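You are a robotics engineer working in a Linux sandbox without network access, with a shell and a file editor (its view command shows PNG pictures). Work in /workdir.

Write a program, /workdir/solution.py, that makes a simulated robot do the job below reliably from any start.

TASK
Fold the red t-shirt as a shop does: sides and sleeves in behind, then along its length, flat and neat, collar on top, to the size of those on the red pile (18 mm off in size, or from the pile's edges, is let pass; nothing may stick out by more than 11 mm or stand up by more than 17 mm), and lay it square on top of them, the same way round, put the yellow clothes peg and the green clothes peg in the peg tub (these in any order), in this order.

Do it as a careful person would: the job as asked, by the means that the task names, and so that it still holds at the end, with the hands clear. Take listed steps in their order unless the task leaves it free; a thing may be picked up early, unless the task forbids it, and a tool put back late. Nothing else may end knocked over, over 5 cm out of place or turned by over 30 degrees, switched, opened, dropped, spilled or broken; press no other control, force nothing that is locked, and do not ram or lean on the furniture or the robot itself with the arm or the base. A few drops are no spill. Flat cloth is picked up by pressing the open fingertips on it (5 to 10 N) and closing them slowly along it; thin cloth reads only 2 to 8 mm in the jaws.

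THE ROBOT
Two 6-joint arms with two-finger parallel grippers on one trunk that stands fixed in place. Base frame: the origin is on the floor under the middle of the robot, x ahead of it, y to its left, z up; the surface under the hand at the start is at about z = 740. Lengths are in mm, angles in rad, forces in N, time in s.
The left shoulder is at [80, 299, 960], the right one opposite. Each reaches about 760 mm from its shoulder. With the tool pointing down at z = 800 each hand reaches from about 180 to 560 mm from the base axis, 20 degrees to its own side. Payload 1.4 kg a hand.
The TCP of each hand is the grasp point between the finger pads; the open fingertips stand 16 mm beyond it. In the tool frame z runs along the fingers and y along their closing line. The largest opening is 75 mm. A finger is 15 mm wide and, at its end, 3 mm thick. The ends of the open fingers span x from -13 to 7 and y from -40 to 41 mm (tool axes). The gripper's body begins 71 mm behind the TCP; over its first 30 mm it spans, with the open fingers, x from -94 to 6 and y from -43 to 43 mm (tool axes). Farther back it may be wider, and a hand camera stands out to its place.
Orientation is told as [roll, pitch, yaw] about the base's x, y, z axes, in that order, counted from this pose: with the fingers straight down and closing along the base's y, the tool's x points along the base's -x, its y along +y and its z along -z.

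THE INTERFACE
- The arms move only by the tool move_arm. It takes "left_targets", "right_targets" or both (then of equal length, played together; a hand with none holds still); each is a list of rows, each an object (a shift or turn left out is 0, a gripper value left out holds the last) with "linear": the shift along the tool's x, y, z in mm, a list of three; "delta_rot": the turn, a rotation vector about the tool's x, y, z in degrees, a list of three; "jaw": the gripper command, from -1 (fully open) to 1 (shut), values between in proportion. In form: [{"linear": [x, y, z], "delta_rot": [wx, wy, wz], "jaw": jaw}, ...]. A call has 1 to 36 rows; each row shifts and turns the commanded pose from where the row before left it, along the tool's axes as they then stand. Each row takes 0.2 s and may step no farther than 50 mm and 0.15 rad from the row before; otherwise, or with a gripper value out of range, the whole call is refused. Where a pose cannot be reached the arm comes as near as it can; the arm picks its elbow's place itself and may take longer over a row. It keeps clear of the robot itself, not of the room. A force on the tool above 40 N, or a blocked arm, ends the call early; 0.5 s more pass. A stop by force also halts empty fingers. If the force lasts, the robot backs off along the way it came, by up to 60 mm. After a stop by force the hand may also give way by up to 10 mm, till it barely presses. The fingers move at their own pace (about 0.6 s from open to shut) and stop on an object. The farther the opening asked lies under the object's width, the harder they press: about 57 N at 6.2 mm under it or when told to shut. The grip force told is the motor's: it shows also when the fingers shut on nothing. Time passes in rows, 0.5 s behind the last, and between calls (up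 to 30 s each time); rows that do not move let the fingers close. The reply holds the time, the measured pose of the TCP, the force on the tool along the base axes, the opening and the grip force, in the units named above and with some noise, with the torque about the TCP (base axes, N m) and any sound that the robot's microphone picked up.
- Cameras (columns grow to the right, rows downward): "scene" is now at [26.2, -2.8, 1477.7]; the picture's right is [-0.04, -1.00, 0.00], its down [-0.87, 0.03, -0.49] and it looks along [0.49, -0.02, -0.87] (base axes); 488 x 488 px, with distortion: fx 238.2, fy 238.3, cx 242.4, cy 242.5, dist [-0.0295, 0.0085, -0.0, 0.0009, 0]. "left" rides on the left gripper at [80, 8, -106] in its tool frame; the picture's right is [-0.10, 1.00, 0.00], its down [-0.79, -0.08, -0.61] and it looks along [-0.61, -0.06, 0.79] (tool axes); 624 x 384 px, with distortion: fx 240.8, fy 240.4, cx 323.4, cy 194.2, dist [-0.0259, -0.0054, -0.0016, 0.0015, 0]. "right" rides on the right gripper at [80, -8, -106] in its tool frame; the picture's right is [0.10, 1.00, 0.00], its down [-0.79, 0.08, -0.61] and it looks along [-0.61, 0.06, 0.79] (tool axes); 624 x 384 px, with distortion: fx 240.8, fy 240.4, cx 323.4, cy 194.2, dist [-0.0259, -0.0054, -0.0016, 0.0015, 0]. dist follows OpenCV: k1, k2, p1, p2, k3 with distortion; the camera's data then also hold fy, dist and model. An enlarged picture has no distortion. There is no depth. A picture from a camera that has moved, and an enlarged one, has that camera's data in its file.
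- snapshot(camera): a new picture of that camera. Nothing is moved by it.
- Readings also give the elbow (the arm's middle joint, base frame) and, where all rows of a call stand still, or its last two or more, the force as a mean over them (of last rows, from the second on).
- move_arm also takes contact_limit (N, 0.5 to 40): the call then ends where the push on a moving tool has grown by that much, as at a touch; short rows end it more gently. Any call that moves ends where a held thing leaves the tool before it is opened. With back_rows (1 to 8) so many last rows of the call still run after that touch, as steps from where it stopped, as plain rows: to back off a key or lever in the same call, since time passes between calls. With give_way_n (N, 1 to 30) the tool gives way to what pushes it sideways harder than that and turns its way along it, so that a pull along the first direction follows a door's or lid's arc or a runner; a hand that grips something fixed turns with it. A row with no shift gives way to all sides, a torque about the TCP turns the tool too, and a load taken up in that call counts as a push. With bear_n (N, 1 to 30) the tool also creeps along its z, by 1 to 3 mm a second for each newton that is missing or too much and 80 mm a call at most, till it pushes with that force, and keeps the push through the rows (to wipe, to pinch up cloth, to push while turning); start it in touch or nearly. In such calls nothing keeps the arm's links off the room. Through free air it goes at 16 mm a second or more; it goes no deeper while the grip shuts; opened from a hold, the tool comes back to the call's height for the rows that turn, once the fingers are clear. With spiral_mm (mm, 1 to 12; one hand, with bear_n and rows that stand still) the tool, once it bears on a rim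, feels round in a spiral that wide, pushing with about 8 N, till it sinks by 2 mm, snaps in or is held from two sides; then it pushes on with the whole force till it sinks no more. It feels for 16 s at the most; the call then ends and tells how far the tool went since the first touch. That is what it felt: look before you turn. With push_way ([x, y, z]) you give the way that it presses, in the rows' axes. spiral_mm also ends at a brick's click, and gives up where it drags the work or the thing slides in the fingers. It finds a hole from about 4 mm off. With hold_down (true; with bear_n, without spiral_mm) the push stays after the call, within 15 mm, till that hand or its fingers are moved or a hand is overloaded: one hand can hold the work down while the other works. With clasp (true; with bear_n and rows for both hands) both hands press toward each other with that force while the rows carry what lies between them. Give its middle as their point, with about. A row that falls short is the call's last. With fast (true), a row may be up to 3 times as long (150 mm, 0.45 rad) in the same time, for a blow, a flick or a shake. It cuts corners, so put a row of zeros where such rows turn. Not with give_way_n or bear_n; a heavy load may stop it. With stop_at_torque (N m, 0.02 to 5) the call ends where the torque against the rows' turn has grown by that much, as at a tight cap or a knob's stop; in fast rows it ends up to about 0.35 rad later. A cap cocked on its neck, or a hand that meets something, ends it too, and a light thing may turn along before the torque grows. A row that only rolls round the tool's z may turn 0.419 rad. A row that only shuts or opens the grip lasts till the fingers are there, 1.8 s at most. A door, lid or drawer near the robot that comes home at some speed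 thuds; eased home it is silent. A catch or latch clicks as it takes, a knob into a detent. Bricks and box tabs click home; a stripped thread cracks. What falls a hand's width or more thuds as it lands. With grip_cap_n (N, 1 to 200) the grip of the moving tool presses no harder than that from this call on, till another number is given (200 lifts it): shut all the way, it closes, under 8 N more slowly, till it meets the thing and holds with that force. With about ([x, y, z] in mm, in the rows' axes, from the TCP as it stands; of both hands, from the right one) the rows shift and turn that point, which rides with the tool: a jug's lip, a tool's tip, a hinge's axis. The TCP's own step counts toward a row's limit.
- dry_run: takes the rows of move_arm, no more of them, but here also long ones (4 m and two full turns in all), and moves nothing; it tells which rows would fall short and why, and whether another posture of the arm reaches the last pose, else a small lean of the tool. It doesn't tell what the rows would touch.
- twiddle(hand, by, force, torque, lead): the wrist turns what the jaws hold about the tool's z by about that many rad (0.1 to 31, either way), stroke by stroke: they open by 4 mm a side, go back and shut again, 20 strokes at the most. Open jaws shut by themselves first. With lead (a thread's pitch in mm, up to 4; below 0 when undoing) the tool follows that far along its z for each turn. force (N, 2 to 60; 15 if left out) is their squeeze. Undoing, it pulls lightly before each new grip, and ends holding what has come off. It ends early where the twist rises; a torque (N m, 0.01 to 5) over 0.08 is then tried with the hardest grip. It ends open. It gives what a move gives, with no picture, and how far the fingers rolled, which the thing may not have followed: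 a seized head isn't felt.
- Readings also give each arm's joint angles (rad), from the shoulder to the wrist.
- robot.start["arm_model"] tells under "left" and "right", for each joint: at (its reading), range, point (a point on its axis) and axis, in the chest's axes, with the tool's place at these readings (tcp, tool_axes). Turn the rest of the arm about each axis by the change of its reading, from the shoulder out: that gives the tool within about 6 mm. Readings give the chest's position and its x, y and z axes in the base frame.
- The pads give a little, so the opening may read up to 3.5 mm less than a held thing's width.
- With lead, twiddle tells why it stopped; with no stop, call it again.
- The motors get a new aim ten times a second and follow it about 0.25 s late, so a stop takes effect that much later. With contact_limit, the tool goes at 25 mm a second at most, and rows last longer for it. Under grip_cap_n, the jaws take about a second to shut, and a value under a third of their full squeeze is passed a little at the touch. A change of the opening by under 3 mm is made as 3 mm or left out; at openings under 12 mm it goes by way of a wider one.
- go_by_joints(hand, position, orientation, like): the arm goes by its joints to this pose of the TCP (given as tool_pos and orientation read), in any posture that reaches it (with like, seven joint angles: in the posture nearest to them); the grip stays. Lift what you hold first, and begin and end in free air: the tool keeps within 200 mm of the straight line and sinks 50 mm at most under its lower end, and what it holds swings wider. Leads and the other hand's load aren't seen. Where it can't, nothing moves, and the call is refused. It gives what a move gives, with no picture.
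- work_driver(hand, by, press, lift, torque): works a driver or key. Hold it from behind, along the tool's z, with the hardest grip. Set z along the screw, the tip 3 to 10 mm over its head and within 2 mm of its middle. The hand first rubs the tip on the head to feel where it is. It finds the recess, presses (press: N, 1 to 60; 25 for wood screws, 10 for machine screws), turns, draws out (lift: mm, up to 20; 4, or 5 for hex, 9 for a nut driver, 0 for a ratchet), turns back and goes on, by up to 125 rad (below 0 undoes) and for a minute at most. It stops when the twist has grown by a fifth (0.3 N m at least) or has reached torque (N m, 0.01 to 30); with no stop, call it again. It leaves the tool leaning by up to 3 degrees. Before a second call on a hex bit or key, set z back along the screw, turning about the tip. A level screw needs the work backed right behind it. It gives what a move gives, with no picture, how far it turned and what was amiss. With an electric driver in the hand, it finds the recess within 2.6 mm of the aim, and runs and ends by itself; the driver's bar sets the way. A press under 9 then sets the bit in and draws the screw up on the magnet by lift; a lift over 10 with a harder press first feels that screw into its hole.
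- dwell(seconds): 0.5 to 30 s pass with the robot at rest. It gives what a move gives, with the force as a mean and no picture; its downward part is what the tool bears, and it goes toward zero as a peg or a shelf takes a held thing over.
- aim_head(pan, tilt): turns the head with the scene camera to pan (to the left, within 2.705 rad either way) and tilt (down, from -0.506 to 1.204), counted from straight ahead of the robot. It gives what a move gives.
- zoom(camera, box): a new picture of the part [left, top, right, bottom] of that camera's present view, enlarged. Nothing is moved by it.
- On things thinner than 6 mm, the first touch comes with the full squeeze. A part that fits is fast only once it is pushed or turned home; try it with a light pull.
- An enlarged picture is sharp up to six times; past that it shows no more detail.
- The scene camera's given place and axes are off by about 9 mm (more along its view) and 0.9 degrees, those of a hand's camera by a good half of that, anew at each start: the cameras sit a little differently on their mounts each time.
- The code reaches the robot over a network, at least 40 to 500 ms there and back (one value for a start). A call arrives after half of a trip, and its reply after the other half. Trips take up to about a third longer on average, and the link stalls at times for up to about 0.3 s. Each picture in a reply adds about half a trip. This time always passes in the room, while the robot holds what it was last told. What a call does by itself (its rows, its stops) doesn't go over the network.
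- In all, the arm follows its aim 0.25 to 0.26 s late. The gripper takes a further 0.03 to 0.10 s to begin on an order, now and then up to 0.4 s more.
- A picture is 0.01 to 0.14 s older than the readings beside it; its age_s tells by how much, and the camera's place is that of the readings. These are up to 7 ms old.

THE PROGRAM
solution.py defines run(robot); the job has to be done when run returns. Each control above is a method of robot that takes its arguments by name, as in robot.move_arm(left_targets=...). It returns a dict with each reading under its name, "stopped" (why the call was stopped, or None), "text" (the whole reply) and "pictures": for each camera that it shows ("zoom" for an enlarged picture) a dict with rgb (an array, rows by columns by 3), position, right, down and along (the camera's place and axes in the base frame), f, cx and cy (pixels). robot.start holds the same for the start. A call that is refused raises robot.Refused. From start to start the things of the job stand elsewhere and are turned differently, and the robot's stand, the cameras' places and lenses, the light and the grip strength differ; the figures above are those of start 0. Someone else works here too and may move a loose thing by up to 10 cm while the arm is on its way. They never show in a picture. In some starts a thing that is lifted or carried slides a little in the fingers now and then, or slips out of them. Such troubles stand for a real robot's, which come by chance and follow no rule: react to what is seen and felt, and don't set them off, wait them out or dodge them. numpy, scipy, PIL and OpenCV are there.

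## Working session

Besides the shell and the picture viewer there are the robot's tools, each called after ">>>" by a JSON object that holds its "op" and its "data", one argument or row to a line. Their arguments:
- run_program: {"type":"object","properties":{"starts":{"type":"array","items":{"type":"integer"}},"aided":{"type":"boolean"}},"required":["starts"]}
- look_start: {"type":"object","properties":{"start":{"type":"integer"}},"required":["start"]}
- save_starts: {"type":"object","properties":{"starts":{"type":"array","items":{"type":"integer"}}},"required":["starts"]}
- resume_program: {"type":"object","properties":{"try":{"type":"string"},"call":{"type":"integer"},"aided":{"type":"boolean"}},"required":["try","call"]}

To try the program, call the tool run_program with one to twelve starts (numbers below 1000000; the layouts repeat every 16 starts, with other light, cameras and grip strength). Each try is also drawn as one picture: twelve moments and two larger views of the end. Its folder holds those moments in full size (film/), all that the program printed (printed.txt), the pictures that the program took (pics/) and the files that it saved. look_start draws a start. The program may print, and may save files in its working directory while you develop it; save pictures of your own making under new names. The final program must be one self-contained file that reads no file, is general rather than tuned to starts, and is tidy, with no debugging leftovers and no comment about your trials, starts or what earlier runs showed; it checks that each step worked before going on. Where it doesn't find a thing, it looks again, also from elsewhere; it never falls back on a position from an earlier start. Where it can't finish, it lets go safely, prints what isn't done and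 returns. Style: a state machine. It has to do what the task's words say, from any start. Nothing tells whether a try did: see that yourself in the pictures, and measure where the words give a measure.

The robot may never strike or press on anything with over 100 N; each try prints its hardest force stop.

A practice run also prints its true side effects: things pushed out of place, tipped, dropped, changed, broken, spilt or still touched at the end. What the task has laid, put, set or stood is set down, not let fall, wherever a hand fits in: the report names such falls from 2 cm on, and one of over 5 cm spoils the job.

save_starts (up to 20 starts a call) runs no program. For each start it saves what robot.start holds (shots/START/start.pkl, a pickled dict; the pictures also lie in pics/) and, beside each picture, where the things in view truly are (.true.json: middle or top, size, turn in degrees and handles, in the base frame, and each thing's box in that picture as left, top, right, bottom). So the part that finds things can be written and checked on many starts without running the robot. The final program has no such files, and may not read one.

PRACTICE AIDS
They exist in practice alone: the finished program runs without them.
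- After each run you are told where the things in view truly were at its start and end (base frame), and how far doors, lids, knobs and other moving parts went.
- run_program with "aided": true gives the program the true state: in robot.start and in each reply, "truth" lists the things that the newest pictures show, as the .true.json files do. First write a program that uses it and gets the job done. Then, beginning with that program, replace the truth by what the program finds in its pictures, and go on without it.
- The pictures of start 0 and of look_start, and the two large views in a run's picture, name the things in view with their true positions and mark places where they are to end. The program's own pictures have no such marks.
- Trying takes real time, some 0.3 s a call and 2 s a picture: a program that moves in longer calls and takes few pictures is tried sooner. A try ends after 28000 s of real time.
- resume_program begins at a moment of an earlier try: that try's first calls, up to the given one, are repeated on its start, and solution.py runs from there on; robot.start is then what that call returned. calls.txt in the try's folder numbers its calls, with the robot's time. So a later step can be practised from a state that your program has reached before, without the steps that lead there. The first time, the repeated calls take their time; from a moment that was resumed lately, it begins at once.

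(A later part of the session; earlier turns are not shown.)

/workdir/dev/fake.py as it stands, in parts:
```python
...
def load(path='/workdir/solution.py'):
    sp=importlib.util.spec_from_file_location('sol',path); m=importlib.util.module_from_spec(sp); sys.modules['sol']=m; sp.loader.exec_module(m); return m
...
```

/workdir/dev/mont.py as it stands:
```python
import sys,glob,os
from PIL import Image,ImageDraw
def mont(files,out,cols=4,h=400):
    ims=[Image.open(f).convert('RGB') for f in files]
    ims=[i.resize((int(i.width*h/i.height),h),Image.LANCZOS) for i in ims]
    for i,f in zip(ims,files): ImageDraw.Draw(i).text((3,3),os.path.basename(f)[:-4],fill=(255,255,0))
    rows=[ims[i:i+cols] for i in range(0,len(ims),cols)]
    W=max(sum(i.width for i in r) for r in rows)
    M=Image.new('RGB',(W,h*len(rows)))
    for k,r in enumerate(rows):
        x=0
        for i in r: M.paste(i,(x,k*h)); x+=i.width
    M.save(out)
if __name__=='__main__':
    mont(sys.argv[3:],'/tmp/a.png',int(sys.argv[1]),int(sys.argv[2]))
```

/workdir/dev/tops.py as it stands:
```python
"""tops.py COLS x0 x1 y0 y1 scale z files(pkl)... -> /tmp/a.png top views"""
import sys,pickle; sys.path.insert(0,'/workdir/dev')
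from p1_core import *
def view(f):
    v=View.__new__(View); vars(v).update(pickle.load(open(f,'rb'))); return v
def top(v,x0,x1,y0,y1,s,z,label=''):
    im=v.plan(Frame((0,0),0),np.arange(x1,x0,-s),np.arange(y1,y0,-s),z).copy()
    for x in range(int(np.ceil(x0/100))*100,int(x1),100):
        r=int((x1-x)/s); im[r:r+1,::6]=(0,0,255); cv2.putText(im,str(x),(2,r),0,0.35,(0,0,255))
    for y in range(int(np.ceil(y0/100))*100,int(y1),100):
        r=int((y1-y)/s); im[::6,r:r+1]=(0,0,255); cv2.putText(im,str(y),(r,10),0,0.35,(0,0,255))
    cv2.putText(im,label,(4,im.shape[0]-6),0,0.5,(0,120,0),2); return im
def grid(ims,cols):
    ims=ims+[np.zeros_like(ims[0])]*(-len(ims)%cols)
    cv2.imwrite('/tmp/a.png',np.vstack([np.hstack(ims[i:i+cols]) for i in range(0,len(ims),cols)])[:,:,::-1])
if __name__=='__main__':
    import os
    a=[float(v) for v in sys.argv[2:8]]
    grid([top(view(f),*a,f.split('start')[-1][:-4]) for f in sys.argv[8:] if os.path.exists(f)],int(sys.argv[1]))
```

```bash
cd /workdir && python3 dev/tops.py 6 160 760 -310 30 1.9 745 runs/024_start{0,1,2,3,4,5,6,7,8,9,12,15}/r0.pkl && cp /tmp/a.png /tmp/b.png; python3 dev/tops.py 6 200 600 -310 30 1.4 750 runs/024_start{0,1,2,3,4,5,6,7,8,9,12,15}/d0.pkl; grep -h "truth" runs/024_start3/log.txt | cut -c1-900
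```

```text
s0 truth {'centre': [471.0, -28.0, 1001.0], 'corners': [[706.0, -10.0, 999.0], [706.0, -10.0, 999.0], [200.0, -22.0, 1111.0], [205.0, -40.0, 1100.0]], 'top_z': 1158.0, 'own_corners': [[206.0, -27.0, 1049.0], [225.0, -24.0, 838.0], [615.0, -39.0, 774.0], [604.0, 9.0, 992.0]], 'lies_open': 0.12, 'neck': [684.0, -19.0, 1055.0]}
r0 truth {'centre': [458.0, -139.0, 747.0], 'corners': [[663.0, -231.0, 749.0], [658.0, -32.0, 753.0], [203.0, -29.0, 752.0], [199.0, -236.0, 748.0]], 'top_z': 770.0, 'own_corners': [[200.0, -79.0, 742.0], [208.0, -162.0, 741.0], [594.0, -109.0, 741.0], [585.0, -177.0, 748.0]], 'lies_open': 0.56, 'neck': [676.0, -141.0, 742.0]}
c2 truth {'centre': [610.0, -158.0, 879.0], 'corners': [[666.0, -37.0, 793.0], [607.0, -35.0, 985.0], [556.0, -283.0, 776.0], [632.0, -288.0, 818.0]], 'top_z': 1013.0, 'own_corners': [[609.0, -89.0, 747.0], [564.0, -290.0, 772.0], [601.0, -213.0, 792.0], [602.0, -141.0, 824.0]], 'lies_open': 0.12, 'neck': [632.0, -138.0, 759.0]}
c3 truth {'centre': [506.0, -148.0, 787.0], 'corners': [[585.0, -6.0, 752.0], [470.0, -28.0, 875.0], [466.0, -287.0, 778.0], [559.0, -310.0, 742.0]], 'top_z': 896.0, 'own_corners': [[598.0, -61.0, 748.0], [555.0, -299.0, 742.0], [560.0, -220.0, 746.0], [531.0, -128.0, 745.0]], 'lies_open': 0.25, 'neck': [612.0, -121.0, 742.0]}
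d0 truth {'centre': [444.0, -151.0, 750.0], 'corners': [[562.0, -34.0, 753.0], [343.0, -21.0, 757.0], [320.0, -247.0, 753.0], [528.0, -325.0, 742.0]], 'top_z': 775.0, 'own_corners': [[568.0, -64.0, 746.0], [526.0, -313.0, 742.0], [529.0, -230.0, 749.0], [501.0, -132.0, 745.0]], 'lies_open': 0.37, 'neck': [569.0, -134.0, 745.0]}
e1 truth {'centre': [445.0, -161.0, 752.0], 'corners': [[559.0, -39.0, 754.0], [340.0, -34.0, 751.0], [327.0, -263.0, 759.0], [516.0, -330.0, 755.0]], 'top_z': 798.0, 'own_corners': [[567.0, -70.0, 749.0], [512.0, -324.0, 746.0], [531.0, -238.0, 749.0], [501.0, -140.0, 745.0]], 'lies_open': 0.35, 'neck': [568.0, -147.0, 744.0]}
e2 truth {'centre': [402.0, -453.0, 773.0], 'corners': [[467.0, -590.0, 845.0], [513.0, -329.0, 755.0], [294.0, -333.0, 751.0], [298.0, -555.0, 793.0]], 'top_z': 866.0, 'own_corners': [[522.0, -359.0, 749.0], [443.0, -555.0, 783.0], [483.0, -532.0, 782.0], [459.0, -432.0, 745.0]], 'lies_open': 0.31, 'neck': [519.0, -453.0, 744.0]}
e3 truth {'centre': [402.0, -536.0, 775.0], 'corners': [[482.0, -680.0, 826.0], [493.0, -389.0, 755.0], [279.0, -436.0, 752.0], [299.0, -628.0, 798.0]], 'top_z': 846.0, 'own_corners': [[508.0, -418.0, 752.0], [451.0, -624.0, 783.0], [493.0, -603.0, 789.0], [459.0, -500.0, 750.0]], 'lies_open': 0.32, 'neck': [519.0, -520.0, 768.0]}
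e4 truth {'centre': [411.0, -622.0, 781.0], 'corners': [[490.0, -764.0, 824.0], [502.0, -473.0, 753.0], [288.0, -526.0, 758.0], [309.0, -715.0, 797.0]], 'top_z': 837.0, 'own_corners': [[516.0, -502.0, 751.0], [460.0, -707.0, 783.0], [500.0, -689.0, 788.0], [466.0, -573.0, 788.0]], 'lies_open': 0.32, 'neck': [528.0, -603.0, 786.0]}
f1 truth {'centre': [411.0, -623.0, 780.0], 'corners': [[504.0, -772.0, 790.0], [502.0, -473.0, 753.0], [288.0, -524.0, 764.0], [306.0, -714.0, 792.0]], 'top_z': 824.0, 'own_corners': [[516.0, -502.0, 751.0], [460.0, -707.0, 783.0], [501.0, -691.0, 789.0], [466.0, -573.0, 788.0]], 'lies_open': 0.34, 'neck': [529.0, -601.0, 786.0]}
```

View /tmp/b.png

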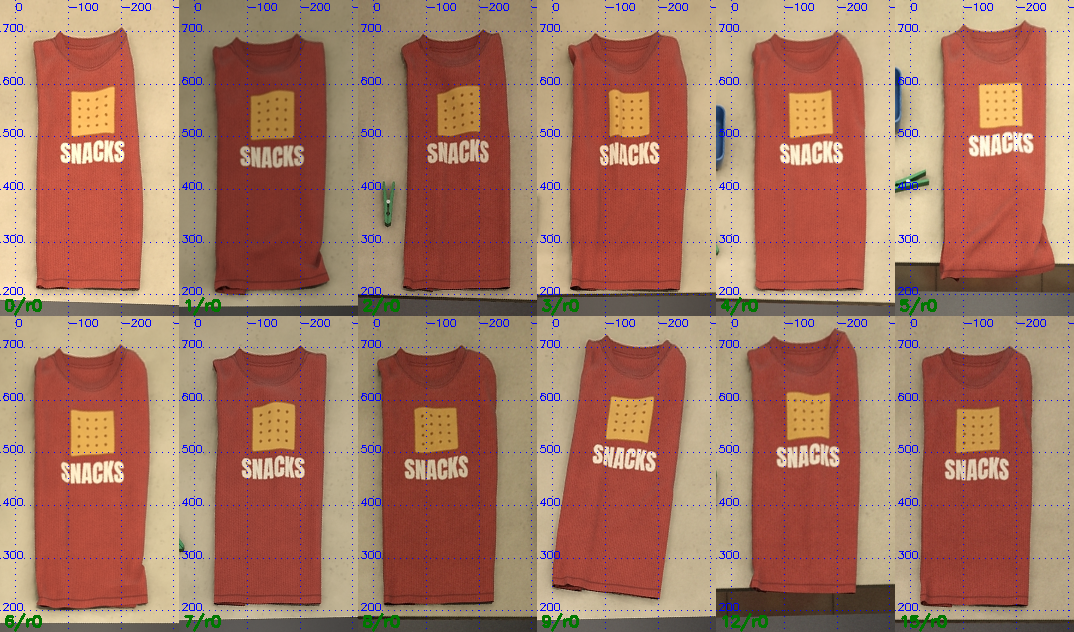

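View /tmp/a.png

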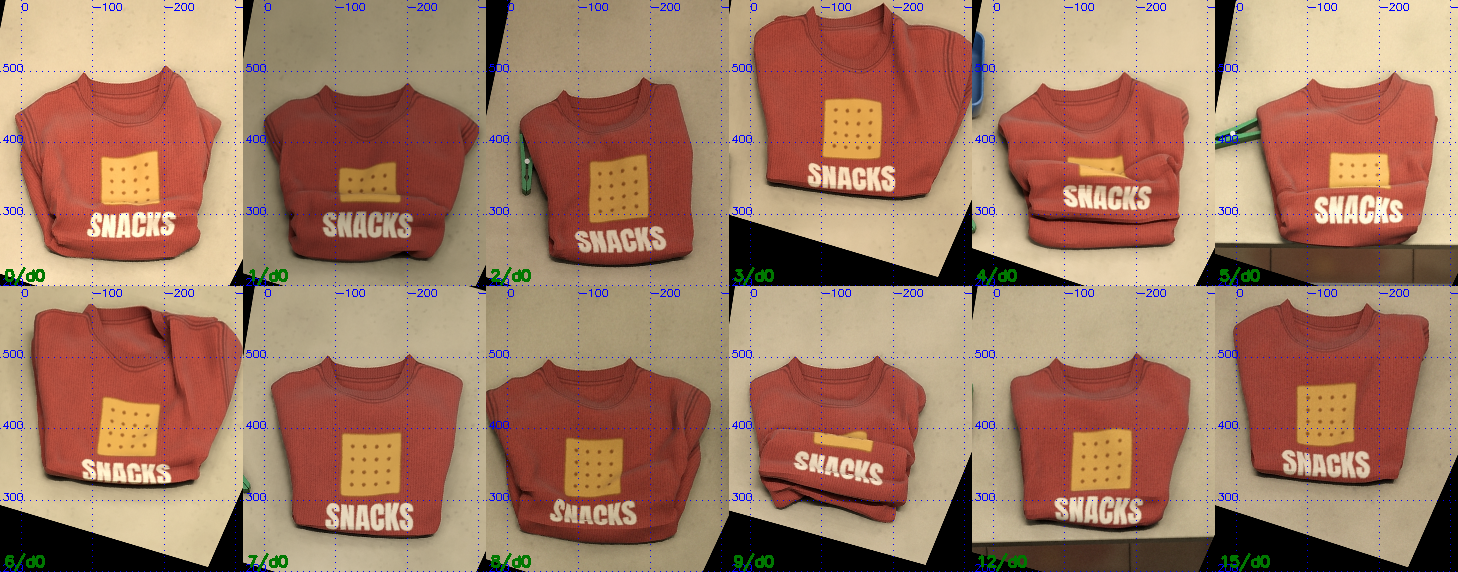

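View /workdir/start0/pics/000_scene.png

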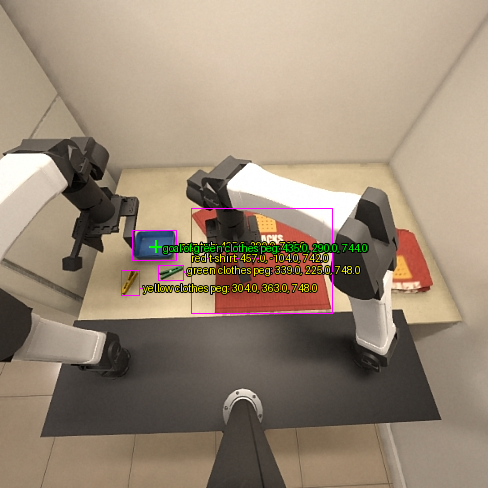

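```bash
cd /workdir && for s in 0 1 2 3 4 5 6 7 8 9 12 15; do echo "$s $(head -1 runs/024_start$s/log.txt | cut -c1-90) $(grep -h 'pinch widths\|grip width\|hem width\|shoulder width' runs/024_start$s/log.txt | tr '\n' ' ')"; done; grep -h "d0 truth" runs/024_start{2,7,12,15,0,8}/log.txt | cut -c1-420; python3 dev/mont.py 3 420 runs/024_start7/f0right.jpg runs/024_start7/e1right.jpg runs/024_start7/f1.jpg runs/024_start1/e1right.jpg runs/024_start9/e1right.jpg runs/023_start8/d1.jpg
```

```text
0 {'mid': (38, 18), 'roll': (255, 205, 55), 'grip': ('ridge', 50, 22), 'lift': 100, 'top_u': hem width 4.0 shoulder width 2.7 pinch widths [2.9, 2.2] grip width 3.8 
1 {'mid': (44, 30), 'roll': (255, 205, 55), 'grip': (0.25, 56, 16), 'lift': 100, 'top_u': 45 hem width 3.1 shoulder width 2.6 pinch widths [3.4, 2.9] grip width 4.7 
2 {'mid': (54, 22), 'roll': (248, 180, 45), 'grip': ('ridge', 68, 26), 'lift': 75, 'top_u':  hem width 3.1 shoulder width 2.8 pinch widths [6.8, 4.7] grip width 11.2 
3 {'mid': (38, 18), 'roll': (248, 262, 140), 'grip': (0.3, 72, 22), 'lift': 100, 'top_u': 45 hem width 3.0 shoulder width 3.0 pinch widths [7.4, 1.9] grip width 5.2 
4 {'mid': (44, 30), 'roll': (255, 228, 90), 'grip': ('ridge', 50, 22), 'lift': 140, 'top_u': hem width 4.7 shoulder width 3.8 pinch widths [7.0, 6.7] grip width 3.8 
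5 {'mid': (54, 22), 'roll': (255, 205, 55), 'grip': (0.3, 72, 22), 'lift': 75, 'top_u': 450, hem width 2.9 shoulder width 3.0 pinch widths [7.0, 6.2] grip width 7.8 
6 {'mid': (44, 30), 'roll': (248, 262, 140), 'grip': ('ridge', 68, 26), 'lift': 100, 'top_u' hem width 2.7 shoulder width 2.7 pinch widths [7.5, 2.0] grip width 7.0 
7 {'mid': (38, 18), 'roll': (248, 180, 45), 'grip': (0.25, 56, 16), 'lift': 75, 'top_u': 450 hem width 4.4 shoulder width 2.6 pinch widths [1.9, 1.9] grip width 6.7 
8 {'mid': (38, 18), 'roll': (255, 205, 55), 'grip': ('ridge', 68, 26), 'lift': 100, 'top_u': hem width 2.7 shoulder width 3.1 pinch widths [2.9, 2.1] grip width 8.4 
9 {'mid': (54, 22), 'roll': (255, 228, 90), 'grip': (0.25, 56, 16), 'lift': 140, 'top_u': 45 hem width 4.4 shoulder width 3.2 pinch widths [8.2, 4.9] grip width 6.0 
12 {'mid': (44, 30), 'roll': (248, 180, 45), 'grip': (0.3, 72, 22), 'lift': 140, 'top_u': 450 hem width 2.9 shoulder width 2.6 pinch widths [7.0, 2.9] grip width 4.7 
15 {'mid': (54, 22), 'roll': (248, 262, 140), 'grip': ('ridge', 50, 22), 'lift': 75, 'top_u': hem width 3.5 shoulder width 3.5 pinch widths [8.3, 3.9] grip width 4.4 
d0 truth {'centre': [342.0, -138.0, 755.0], 'corners': [[479.0, -213.0, 753.0], [430.0, -4.0, 747.0], [241.0, -48.0, 750.0], [249.0, -244.0, 762.0]], 'top_z': 784.0, 'own_corners': [[355.0, -106.0, 741.0], [370.0, -173.0, 741.0], [403.0, -163.0, 750.0], [414.0, -148.0, 758.0]], 'lies_open': 0.28, 'neck': [467.0, -119.0, 742.0]}
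d0 truth {'centre': [373.0, -150.0, 755.0], 'corners': [[467.0, -15.0, 744.0], [270.0, -46.0, 755.0], [254.0, -239.0, 753.0], [467.0, -284.0, 746.0]], 'top_z': 781.0, 'own_corners': [[398.0, -137.0, 741.0], [421.0, -183.0, 742.0], [449.0, -138.0, 741.0], [441.0, -147.0, 754.0]], 'lies_open': 0.3, 'neck': [492.0, -153.0, 742.0]}
d0 truth {'centre': [369.0, -149.0, 756.0], 'corners': [[464.0, -281.0, 749.0], [467.0, -31.0, 747.0], [271.0, -48.0, 760.0], [269.0, -237.0, 753.0]], 'top_z': 783.0, 'own_corners': [[367.0, -62.0, 741.0], [375.0, -175.0, 741.0], [434.0, -158.0, 741.0], [425.0, -168.0, 767.0]], 'lies_open': 0.28, 'neck': [486.0, -152.0, 742.0]}
d0 truth {'centre': [456.0, -126.0, 754.0], 'corners': [[553.0, 8.0, 749.0], [352.0, -20.0, 761.0], [340.0, -219.0, 755.0], [544.0, -256.0, 773.0]], 'top_z': 791.0, 'own_corners': [[574.0, -77.0, 744.0], [530.0, -236.0, 743.0], [534.0, -158.0, 749.0], [520.0, -130.0, 753.0]], 'lies_open': 0.31, 'neck': [573.0, -122.0, 742.0]}
d0 truth {'centre': [357.0, -127.0, 754.0], 'corners': [[438.0, -267.0, 746.0], [436.0, 24.0, 748.0], [257.0, -25.0, 751.0], [263.0, -236.0, 751.0]], 'top_z': 788.0, 'own_corners': [[427.0, -22.0, 741.0], [416.0, -176.0, 742.0], [450.0, -194.0, 741.0], [430.0, -91.0, 745.0]], 'lies_open': 0.33, 'neck': [490.0, -130.0, 742.0]}
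d0 truth {'centre': [366.0, -120.0, 753.0], 'corners': [[445.0, -268.0, 764.0], [458.0, 33.0, 748.0], [267.0, -13.0, 747.0], [260.0, -232.0, 749.0]], 'top_z': 791.0, 'own_corners': [[434.0, -41.0, 742.0], [411.0, -203.0, 741.0], [441.0, -194.0, 741.0], [448.0, -81.0, 741.0]], 'lies_open': 0.36, 'neck': [491.0, -111.0, 742.0]}Traceback (most recent call last):
  File "/workdir/dev/mont.py", line 15, in <module>
    mont(sys.argv[3:],'/tmp/a.png',int(sys.argv[1]),int(sys.argv[2]))
    ~~~~^^^^^^^^^^^^^^^^^^^^^^^^^^^^^^^^^^^^^^^^^^^^^^^^^^^^^^^^^^^^^
  File "/workdir/dev/mont.py", line 4, in mont
    ims=[Image.open(f).convert('RGB') for f in files]
         ~~~~~~~~~~^^^
    fp = builtins.open(filename, "rb")
FileNotFoundError: [Errno 2] No such file or directory: 'runs/023_start8/d1.jpg'
```

View /tmp/a.png

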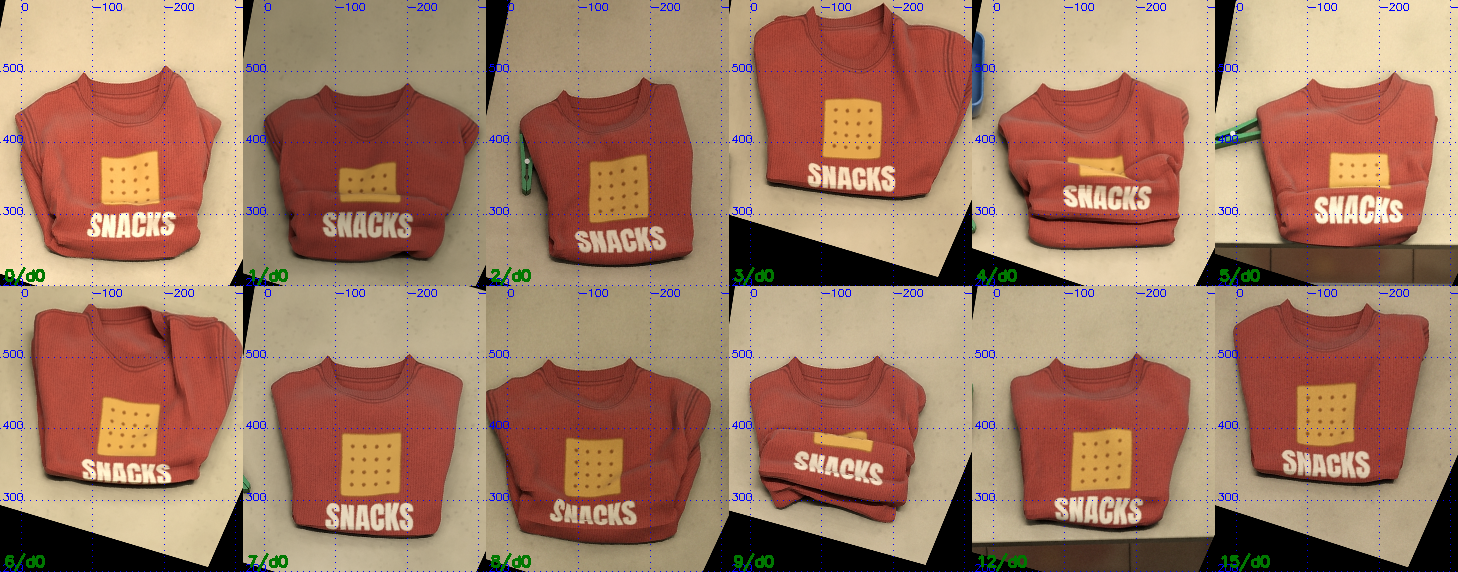

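```bash
cd /workdir && ls runs/023_start*/d1.jpg runs/023_start*/e5z.jpg; python3 dev/mont.py 3 400 runs/024_start7/f0right.jpg runs/024_start7/e1right.jpg runs/024_start7/f1.jpg runs/024_start9/e1right.jpg $(ls runs/023_start*/d1.jpg | head -1) $(ls runs/023_start*/drag781right.jpg | head -1)
```

```text
runs/023_start0/d1.jpg
runs/023_start0/e5z.jpg
runs/023_start15/d1.jpg
runs/023_start2/d1.jpg
runs/023_start3/d1.jpg
runs/023_start3/e5z.jpg
runs/023_start5/d1.jpg
runs/023_start6/d1.jpg
runs/023_start6/e5z.jpg
runs/023_start7/d1.jpg
runs/023_start7/e5z.jpg
runs/023_start9/d1.jpg
runs/023_start9/e5z.jpg
```

View /tmp/a.png

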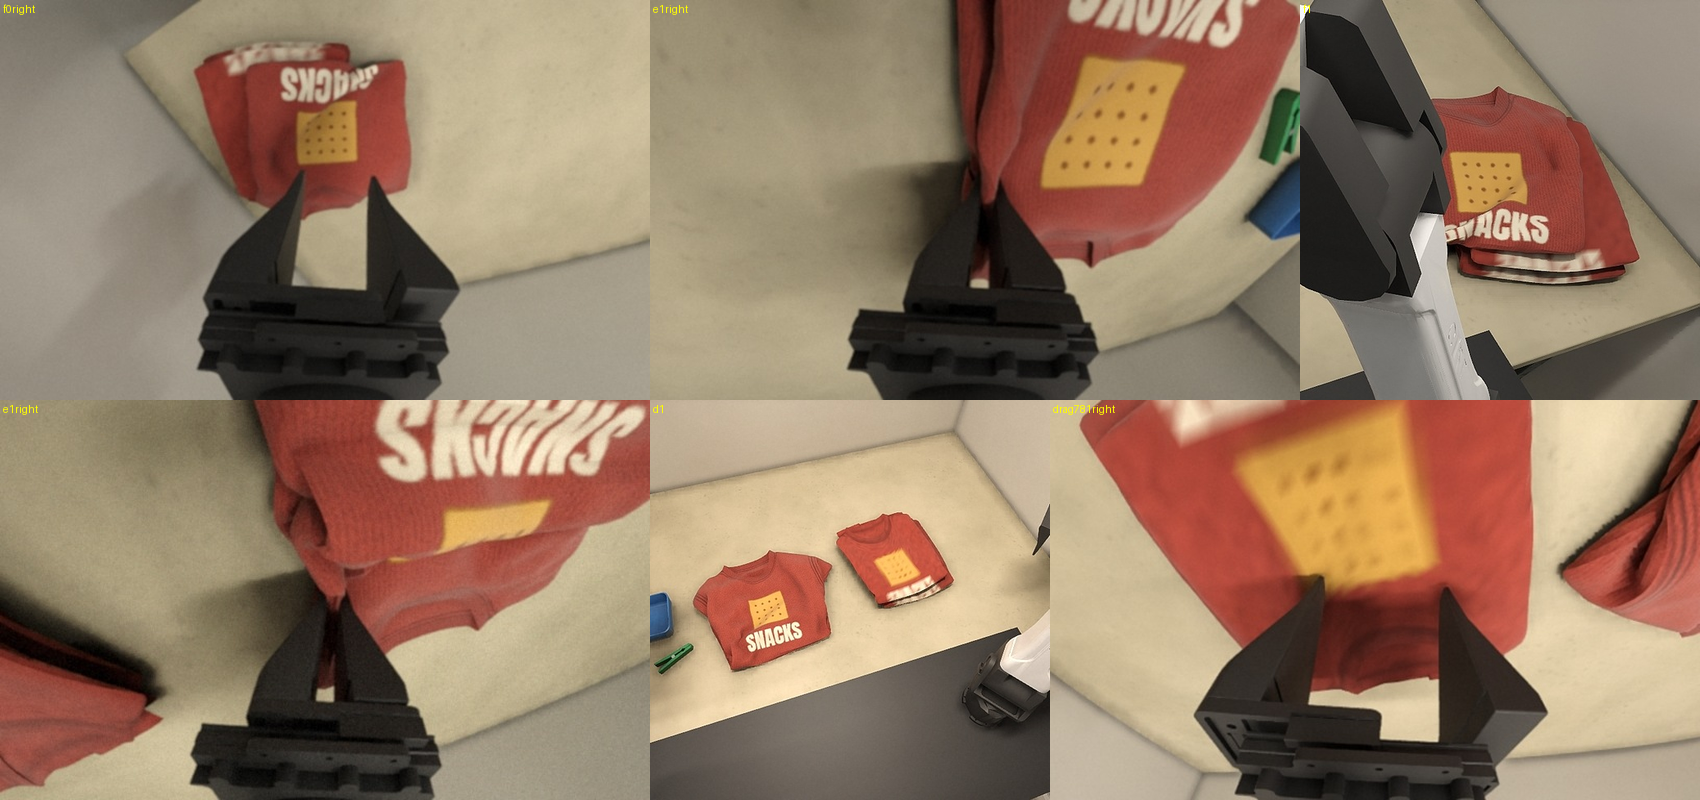

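```bash
cd /workdir && for s in 0 15 2 3 5 6 7 9; do echo "== $s"; grep -h "piles\|drag miss\|pressed\|pile now\|pile back" runs/023_start$s/log.txt | cut -c1-200; done; python3 dev/mont.py 3 380 runs/023_start{5,6,2}/d1.jpg runs/023_start{5,6,2}/drag781right.jpg
```

```text
== 0
piles [([363.0, -525.0, 771.0], -91.0), ([360.0, -534.0, 750.0], -93.0)]
pressed [-3.8  4.4 -3. ] [-0.7  0.2  7.7]
drag miss [7.5 4.8] [-2.8 -3.8  7.8]
piles [([439.0, -298.0, 771.0], -82.0), ([438.0, -317.0, 750.0], -85.0)]
pile now [ 432.6 -311.8] 6.186605907537444
piles [([439.0, -298.0, 771.0], -82.0), ([438.0, -317.0, 750.0], -85.0)]
pressed [-6.5  1.7 -3.1] [0.9 0.2 6. ]
drag miss [  1.7 -10.1] [-0.5  3.2  4.4]
piles [([373.0, -521.0, 771.0], -91.0), ([365.0, -545.0, 750.0], -94.0)]
pile back [9.9 4.2] 0.0
== 15
piles [([383.0, -491.0, 771.0], -86.0), ([384.0, -497.0, 750.0], -89.0)]
pressed [-4.   4.  -2.3] [-0.7  1.   9.2]
drag miss [4.6 7.1] [-2.7 -3.2  9.7]
piles [([438.0, -304.0, 771.0], -83.0), ([440.0, -309.0, 750.0], -86.0)]
pile now [ 427.9 -309. ] 6.91679999235954
== 2
piles [([455.0, -680.0, 771.0], -90.0), ([453.0, -689.0, 750.0], -93.0)]
pressed [-5.7  4.2 -2.1] [ 1.3 -0.6 12.1]
drag miss [-2.   8.6] [-0.1 -4.7 10.5]
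piles [([431.0, -343.0, 771.0], -92.0), ([430.0, -365.0, 750.0], -93.0)]
pile now [ 426.7 -357.8] -3.734645066355243
== 3
piles [([403.0, -647.0, 771.0], -89.0), ([401.0, -655.0, 750.0], -91.0)]
pressed [ 0.8 -0.3 -0.9] [ 0.8  1.2 11.5]
drag miss [-7.1  9.1] [ 0.1 -5.1  9.9]
piles [([404.0, -348.0, 771.0], -85.0), ([407.0, -356.0, 750.0], -87.0)]
pile now [ 416.  -348.8] 5.663803747760953
piles [([404.0, -348.0, 771.0], -85.0), ([407.0, -356.0, 750.0], -87.0)]
pressed [-7.3  2.4 -1.8] [-1.6 -0.4 11.1]
drag miss [ 18.3 -31.6] [-0.9  4.   8.4]
piles [([425.0, -641.0, 771.0], -88.0), ([424.0, -652.0, 750.0], -90.0)]
pile back [22.1  5.6] 0.9999999999999887
== 5
piles [([457.0, -684.0, 771.0], -110.0), ([452.0, -689.0, 750.0], -113.0)]
pressed [-3.8  2.9 -0.3] [ 0.8 -0.6 10.7]
drag miss [-0.4  5.4] [-1.5 -5.3 11.6]
piles [([416.0, -402.0, 771.0], -106.0), ([426.0, -461.0, 750.0], -110.0)]
pile now [ 432.2 -406.6] -16.395906938714653
== 6
piles [([436.0, -666.0, 771.0], -89.0), ([434.0, -674.0, 750.0], -91.0)]
pressed [-2.8  1.3 -3.3] [ 2.2 -2.4 10.4]
drag miss [-9.8 12. ] [-0.6 -4.6 10.5]
piles [([422.0, -340.0, 771.0], -85.0), ([434.0, -415.0, 750.0], -89.0)]
pile now [ 415.9 -343.2] 4.903206162497496
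piles [([422.0, -340.0, 771.0], -85.0), ([434.0, -415.0, 750.0], -89.0)]
pressed [-6.1  2.1  0.8] [ 1.2  1.2 15.9]
drag miss [ 13.6 -34.1] [-1.8  7.3 10. ]
piles [([452.0, -665.0, 771.0], -87.0), ([459.0, -742.0, 750.0], -91.0)]
pile back [16.   0.7] 2.0000000000000027
== 7
piles [([347.0, -588.0, 771.0], -102.0), ([343.0, -601.0, 750.0], -105.0)]
pressed [-1.9  2.4 -0.3] [-1.8  3.4 11.1]
drag miss [6.3 7.5] [-1.5 -3.8  9.6]
piles [([428.0, -330.0, 771.0], -86.0), ([430.0, -347.0, 750.0], -89.0)]
pile now [ 430.3 -324.3] 5.094813122004334
piles [([424.0, -331.0, 771.0], -85.0), ([427.0, -347.0, 750.0], -88.0)]
pressed [-6.7  1.4 -1.5] [ 0.5  0.  10.9]
drag miss [  9.8 -18.7] [-0.8  4.9 10. ]
piles [([362.0, -601.0, 771.0], -101.0), ([356.0, -625.0, 750.0], -104.0)]
pile back [17.4 -9.6] 0.9999999999999887
== 9
piles [([362.0, -474.0, 771.0], -77.0), ([365.0, -475.0, 750.0], -80.0)]
pressed [-3.4  0.6 -2.1] [ 0.1  0.7 11. ]
drag miss [7.6 6.6] [-0.8 -3.8  9. ]
piles [([429.0, -299.0, 771.0], -84.0), ([430.0, -306.0, 750.0], -87.0)]
pile now [ 432.5 -289.6] 7.325655503511471
piles [([429.0, -299.0, 771.0], -84.0), ([430.0, -306.0, 750.0], -87.0)]
pressed [-6.8  2.7  0.5] [-3.6 -1.1  8.7]
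drag miss [ 7.6 -8.9] [ 2.6  4.6 11.7]
piles [([374.0, -469.0, 771.0], -79.0), ([375.0, -474.0, 750.0], -81.0)]
pile back [12.8  2.2] -2.0000000000000027
```

View /tmp/a.png

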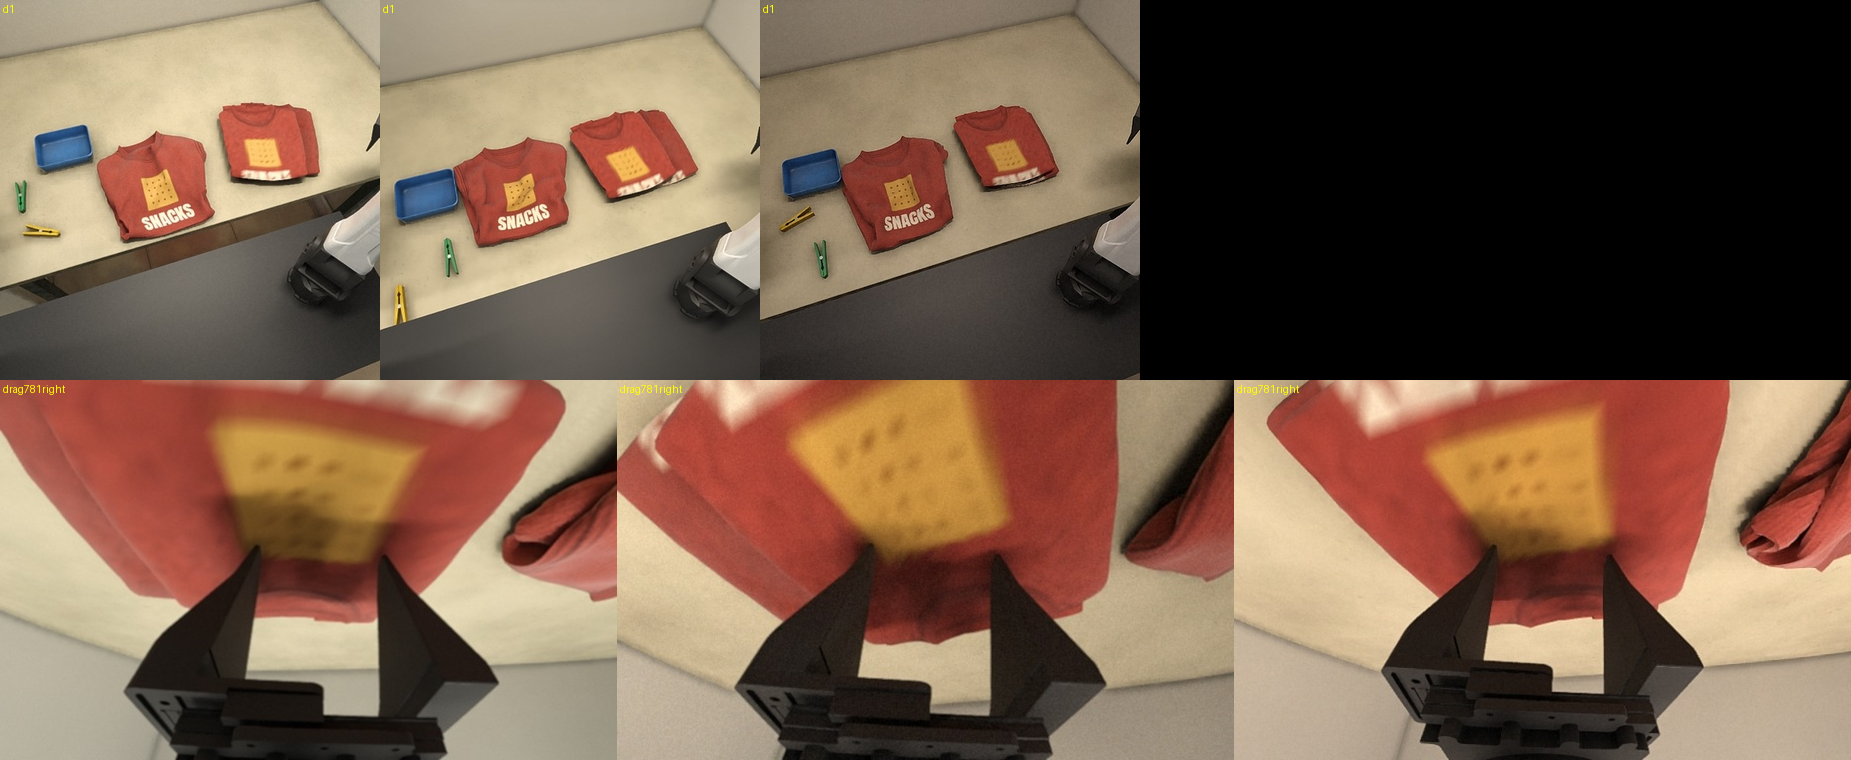

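```bash
cd /workdir && for s in 0 1 2 3 4 5 6 7 8 9 12 15; do echo "$s $(grep -h '^widths' runs/024_start$s/log.txt | sed -E 's/([0-9]\.[0-9])[0-9]+/\1/g')"; done; sed -n '/def travel/,/^def camera_axes/p' dev/p1_core.py; grep -n "closed\|^pinch\|^pair" runs/024_start{2,15}/log.txt | cut -c1-140; grep "=====\|move_arm" runs/024_start2/log.txt | awk '/=====/{print p; print} {p=$1" "$2}'; tail -2 runs/024_start2/log.txt | cut -c1-100
```

```text
0 widths [206.  180.8] edges [-106.6  101.2] [ 96.  -97.6] length 490.7 hem [ 212.8 -142.5] hem slope 1.9 angle 1.4
1 widths [199.9 207.5] edges [-100.6   98.8] [ 100.6 -103.3] length 483.6 hem [ 209.9 -140.9] hem slope -5.2 angle -0.5
2 widths [202.  184.6] edges [-101.3  102. ] [ 94.7 -98.4] length 490.4 hem [ 211.4 -159.6] hem slope -0.7 angle 0.2
3 widths [209.7 218.2] edges [-101.4  107.7] [ 108.4 -109.4] length 488.5 hem [ 210.3 -137. ] hem slope -1.3 angle -1.4
4 widths [208.6 205.4] edges [-114.1   94.7] [ 103.3 -104.3] length 486.1 hem [ 210.9 -149.6] hem slope -0.0 angle 0.5
5 widths [190.5 190.4] edges [-92.5  98. ] [ 95.1 -95.4] length 484.4 hem [ 232.7 -157.2] hem slope -3.3 angle -0.1
6 widths [204.2 218.2] edges [-101.2  102. ] [ 106.  -107.3] length 495.4 hem [ 207.2 -139.6] hem slope -1.9 angle -0.5
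7 widths [199.5 202.5] edges [-95.9 103.3] [ 100.4 -100.8] length 489.4 hem [ 213.7 -136.5] hem slope -1.5 angle -1.1
8 widths [210.3 217.3] edges [-108.2  101.6] [ 107.5 -108.5] length 487.3 hem [ 214.7 -123.3] hem slope -1.2 angle -0.0
9 widths [210.4 195. ] edges [-106.9  104.7] [ 101.1 -101.2] length 487.2 hem [235.5 -98.3] hem slope -1.6 angle -7.7
12 widths [197.5 200.8] edges [-96.4 100.8] [  99.1 -101.8] length 498.4 hem [ 233.9 -137.8] hem slope 0.2 angle -0.2
15 widths [205.1 203.3] edges [-102.8  102.4] [ 102.  -103.7] length 489.0 hem [ 211.1 -120.3] hem slope -1.2 angle -0.9
    def travel(self, goals, widths=None, **options):
        """Goes through free air by the joints, arching where the hand would dip on the way."""
        ends, count = {}, 1
        for side, goal in goals.items():
            arm = self.arms[side]
            ends[side] = arm.reach(goal, 1.0)
            length, angle = stride(arm.goal(), goal)
            count = max(count, int(max(length / 38, angle / 0.11, np.abs(ends[side] - arm.aim).max() / 0.12)) + 1)
        tracks = {}
        for side, goal in goals.items():
            arm, tracks[side] = self.arms[side], []
            floor = min(arm.goal()[0][2], goal[0][2])
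            for i in range(1, count + 1):
                q = arm.aim + (ends[side] - arm.aim) * i / count
                point, tool = arm.pose(q)
                raised = arm.solve((at(point, floor), tool), 1.0) if point[2] < floor - 3 else None
                tracks[side].append(q if raised is None else raised)
        return self.run(tracks, {s: [w] * count for s, w in (widths or {}).items()}, **options)

    def grip(self, widths, **options):
        """Sets the openings, row by row, and leaves the arms as they are."""
        return self.take(self.robot.move_arm(
            **{s + "_targets": [{"jaw": jaw(w)} for w in widths[s]] for s in widths}, **options))


def step_row(before, after):
    return {"linear": (before[1].T @ (after[0] - before[0])).tolist(),
            "delta_rot": np.degrees(turn_vector(before[1].T @ after[1])).tolist()}


def jaw(width):
    return float(np.clip(1 - 2 * width / OPEN, -1, 1))


# ---------------------------------------------------------------- cameras

def camera_axes(picture):
runs/024_start2/log.txt:64:pinch left [ 263.  -159.2  742.8] [ 5.5 -2.9]
runs/024_start2/log.txt:66:closed left [-3.1  0.9  1.1] 3.1
runs/024_start2/log.txt:77:pinch right [ 658.6 -144.4  746.2] [11.  31.5]
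runs/024_start2/log.txt:79:closed right [-3.7 -2.  -3.6] 2.8
runs/024_start2/log.txt:101:pair 49.04859529175522 [array([ 0. , 20.1]), array([ 0. , 17.2])]
runs/024_start2/log.txt:104:pinch left [453.5 -86.  746.9] [-89.7  20.1]
runs/024_start2/log.txt:105:pinch right [ 454.1 -235.1  746.6] [90.2 17.2]
runs/024_start2/log.txt:107:closed left [-3.1  0.9 -0.8] 6.8
runs/024_start2/log.txt:108:closed right [-0.5  0.2  0.7] 4.7
runs/024_start2/log.txt:110:pinch widths [6.8, 4.7]
runs/024_start2/log.txt:132:pinch right [ 370.9 -229.7  747.5] [-75.4  -0. ]
runs/024_start2/log.txt:134:closed right [9.7 5.2 6. ] 11.5
runs/024_start15/log.txt:64:pinch left [260.2  13.5 743.2] [-1.  -5.7]
runs/024_start15/log.txt:66:closed left [-2.5  1.7  2.4] 3.7
runs/024_start15/log.txt:87:pinch right [551.6  63.  746.2] [30.4 31.5]
runs/024_start15/log.txt:89:closed right [-3.  -0.4  0.1] 3.7
runs/024_start15/log.txt:111:pair 50.47311846874932 [array([ 0. , 17.2]), array([ 0. , 17.2])]
runs/024_start15/log.txt:114:pinch left [453.4 -44.4 746.6] [-90.9  17.2]
runs/024_start15/log.txt:115:pinch right [ 450.7 -206.   746.6] [89.  17.2]
runs/024_start15/log.txt:117:closed left [-1.4  1.9  0.1] 8.3
runs/024_start15/log.txt:118:closed right [-5.3 -0.5 -0.6] 3.9
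runs/024_start15/log.txt:120:pinch widths [8.3, 3.9]
runs/024_start15/log.txt:142:pinch right [ 451.2 -226.6  747.5] [-87.  -0.]
runs/024_start15/log.txt:144:closed right [2.7 0.2 1.2] 4.4

===== setup 0
#81 t=105.3
===== take_up 82
#101 t=142.1
===== fold_sides 101
#111 t=160.7
===== fold_length 111
#135 t=201.1
===== stack 135
piles [([444.0, -732.0, 771.0], -99.0), ([448.0, -716.0, 750.0], -97.0)]
pile now [-11. -52.] -9.0
```

```bash
cd /workdir && python3 - <<'E'
import json,glob
for s in range(16):
    T={}
    for f in glob.glob(f'shots/{s}/pics/*.true.json'):
        for t in json.load(open(f))['things']: T[t['name']]=t
    print(s,[(n[:5],[round(v) for v in T[n]['centre'][:2]],round(T[n].get('yaw',0))) for n in T if 'shirt' not in n and 'centre' in T[n]])
print(T['red t-shirt']); print(T['peg tub']); print(T['green clothes peg'])
E
python3 dev/mont.py 4 330 runs/024_start{1,5,6,7}/s0.jpg runs/024_start{2,15}/c2left.jpg runs/024_start{2,15}/c2.jpg
```

```text
0 [('yello', [304, 363], 162), ('green', [339, 225], -67), ('peg t', [435, 290], -90)]
1 [('yello', [345, 145], -109), ('green', [238, 128], 124), ('peg t', [435, 190], -90)]
2 [('yello', [382, 193], 110), ('green', [364, -13], -179), ('peg t', [485, 140], -90)]
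3 [('yello', [335, 137], -81), ('green', [342, 43], -178), ('peg t', [485, 140], -90)]
4 [('yello', [322, 144], -77), ('green', [310, 54], -146), ('peg t', [485, 90], -90)]
5 [('yello', [337, 168], -113), ('green', [391, 12], 108), ('peg t', [535, 90], -90)]
6 [('yello', [217, 217], -1), ('green', [281, 74], 4), ('peg t', [435, 140], -90)]
7 [('yello', [282, 242], 173), ('green', [350, 44], -141), ('peg t', [435, 190], -90)]
8 [('yello', [362, 314], 3), ('green', [265, 125], 168), ('peg t', [485, 290], -90)]
9 [('yello', [219, 344], -113), ('green', [264, 244], 26), ('peg t', [435, 290], -90)]
10 [('yello', [241, 176], 33), ('green', [301, 75], -15), ('peg t', [435, 140], -90)]
11 [('yello', [349, 176], -128), ('green', [269, 12], 141), ('peg t', [485, 140], -90)]
12 [('yello', [299, 234], 112), ('green', [440, 34], 178), ('peg t', [486, 226], 57)]
13 [('yello', [330, 168], -107), ('green', [379, 36], -4), ('peg t', [485, 140], -90)]
14 [('yello', [323, 427], -7), ('green', [373, 141], -29), ('peg t', [435, 290], -90)]
15 [('yello', [366, 388], -112), ('green', [297, 273], 60), ('peg t', [485, 290], -90)]
{'name': 'red t-shirt', 'centre': [515.0, -94.0, 742.0], 'corners': [[637.0, -371.0, 742.0], [647.0, 178.0, 742.0], [259.0, 93.0, 742.0], [252.0, -272.0, 743.0]], 'top_z': 748.0, 'own_corners': [[259.0, 93.0, 742.0], [252.0, -272.0, 743.0], [637.0, -371.0, 742.0], [647.0, 178.0, 742.0]], 'lies_open': 1.0, 'neck': [739.0, -98.0, 742.0], 'box': [5, 56, 307, 265]}
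{'name': 'peg tub', 'centre': [485.0, 290.0, 760.0], 'size': [135.0, 100.0, 40.0], 'yaw': -90.0, 'tilt': 0, 'foot_top_z': [740.0, 780.0], 'box': [312, 156, 389, 211]}
{'name': 'green clothes peg', 'centre': [297.0, 273.0, 748.0], 'size': [80.0, 23.0, 16.0], 'yaw': 60.0, 'tilt': 0, 'foot_top_z': [740.0, 756.0], 'box': [308, 53, 361, 90]}
```

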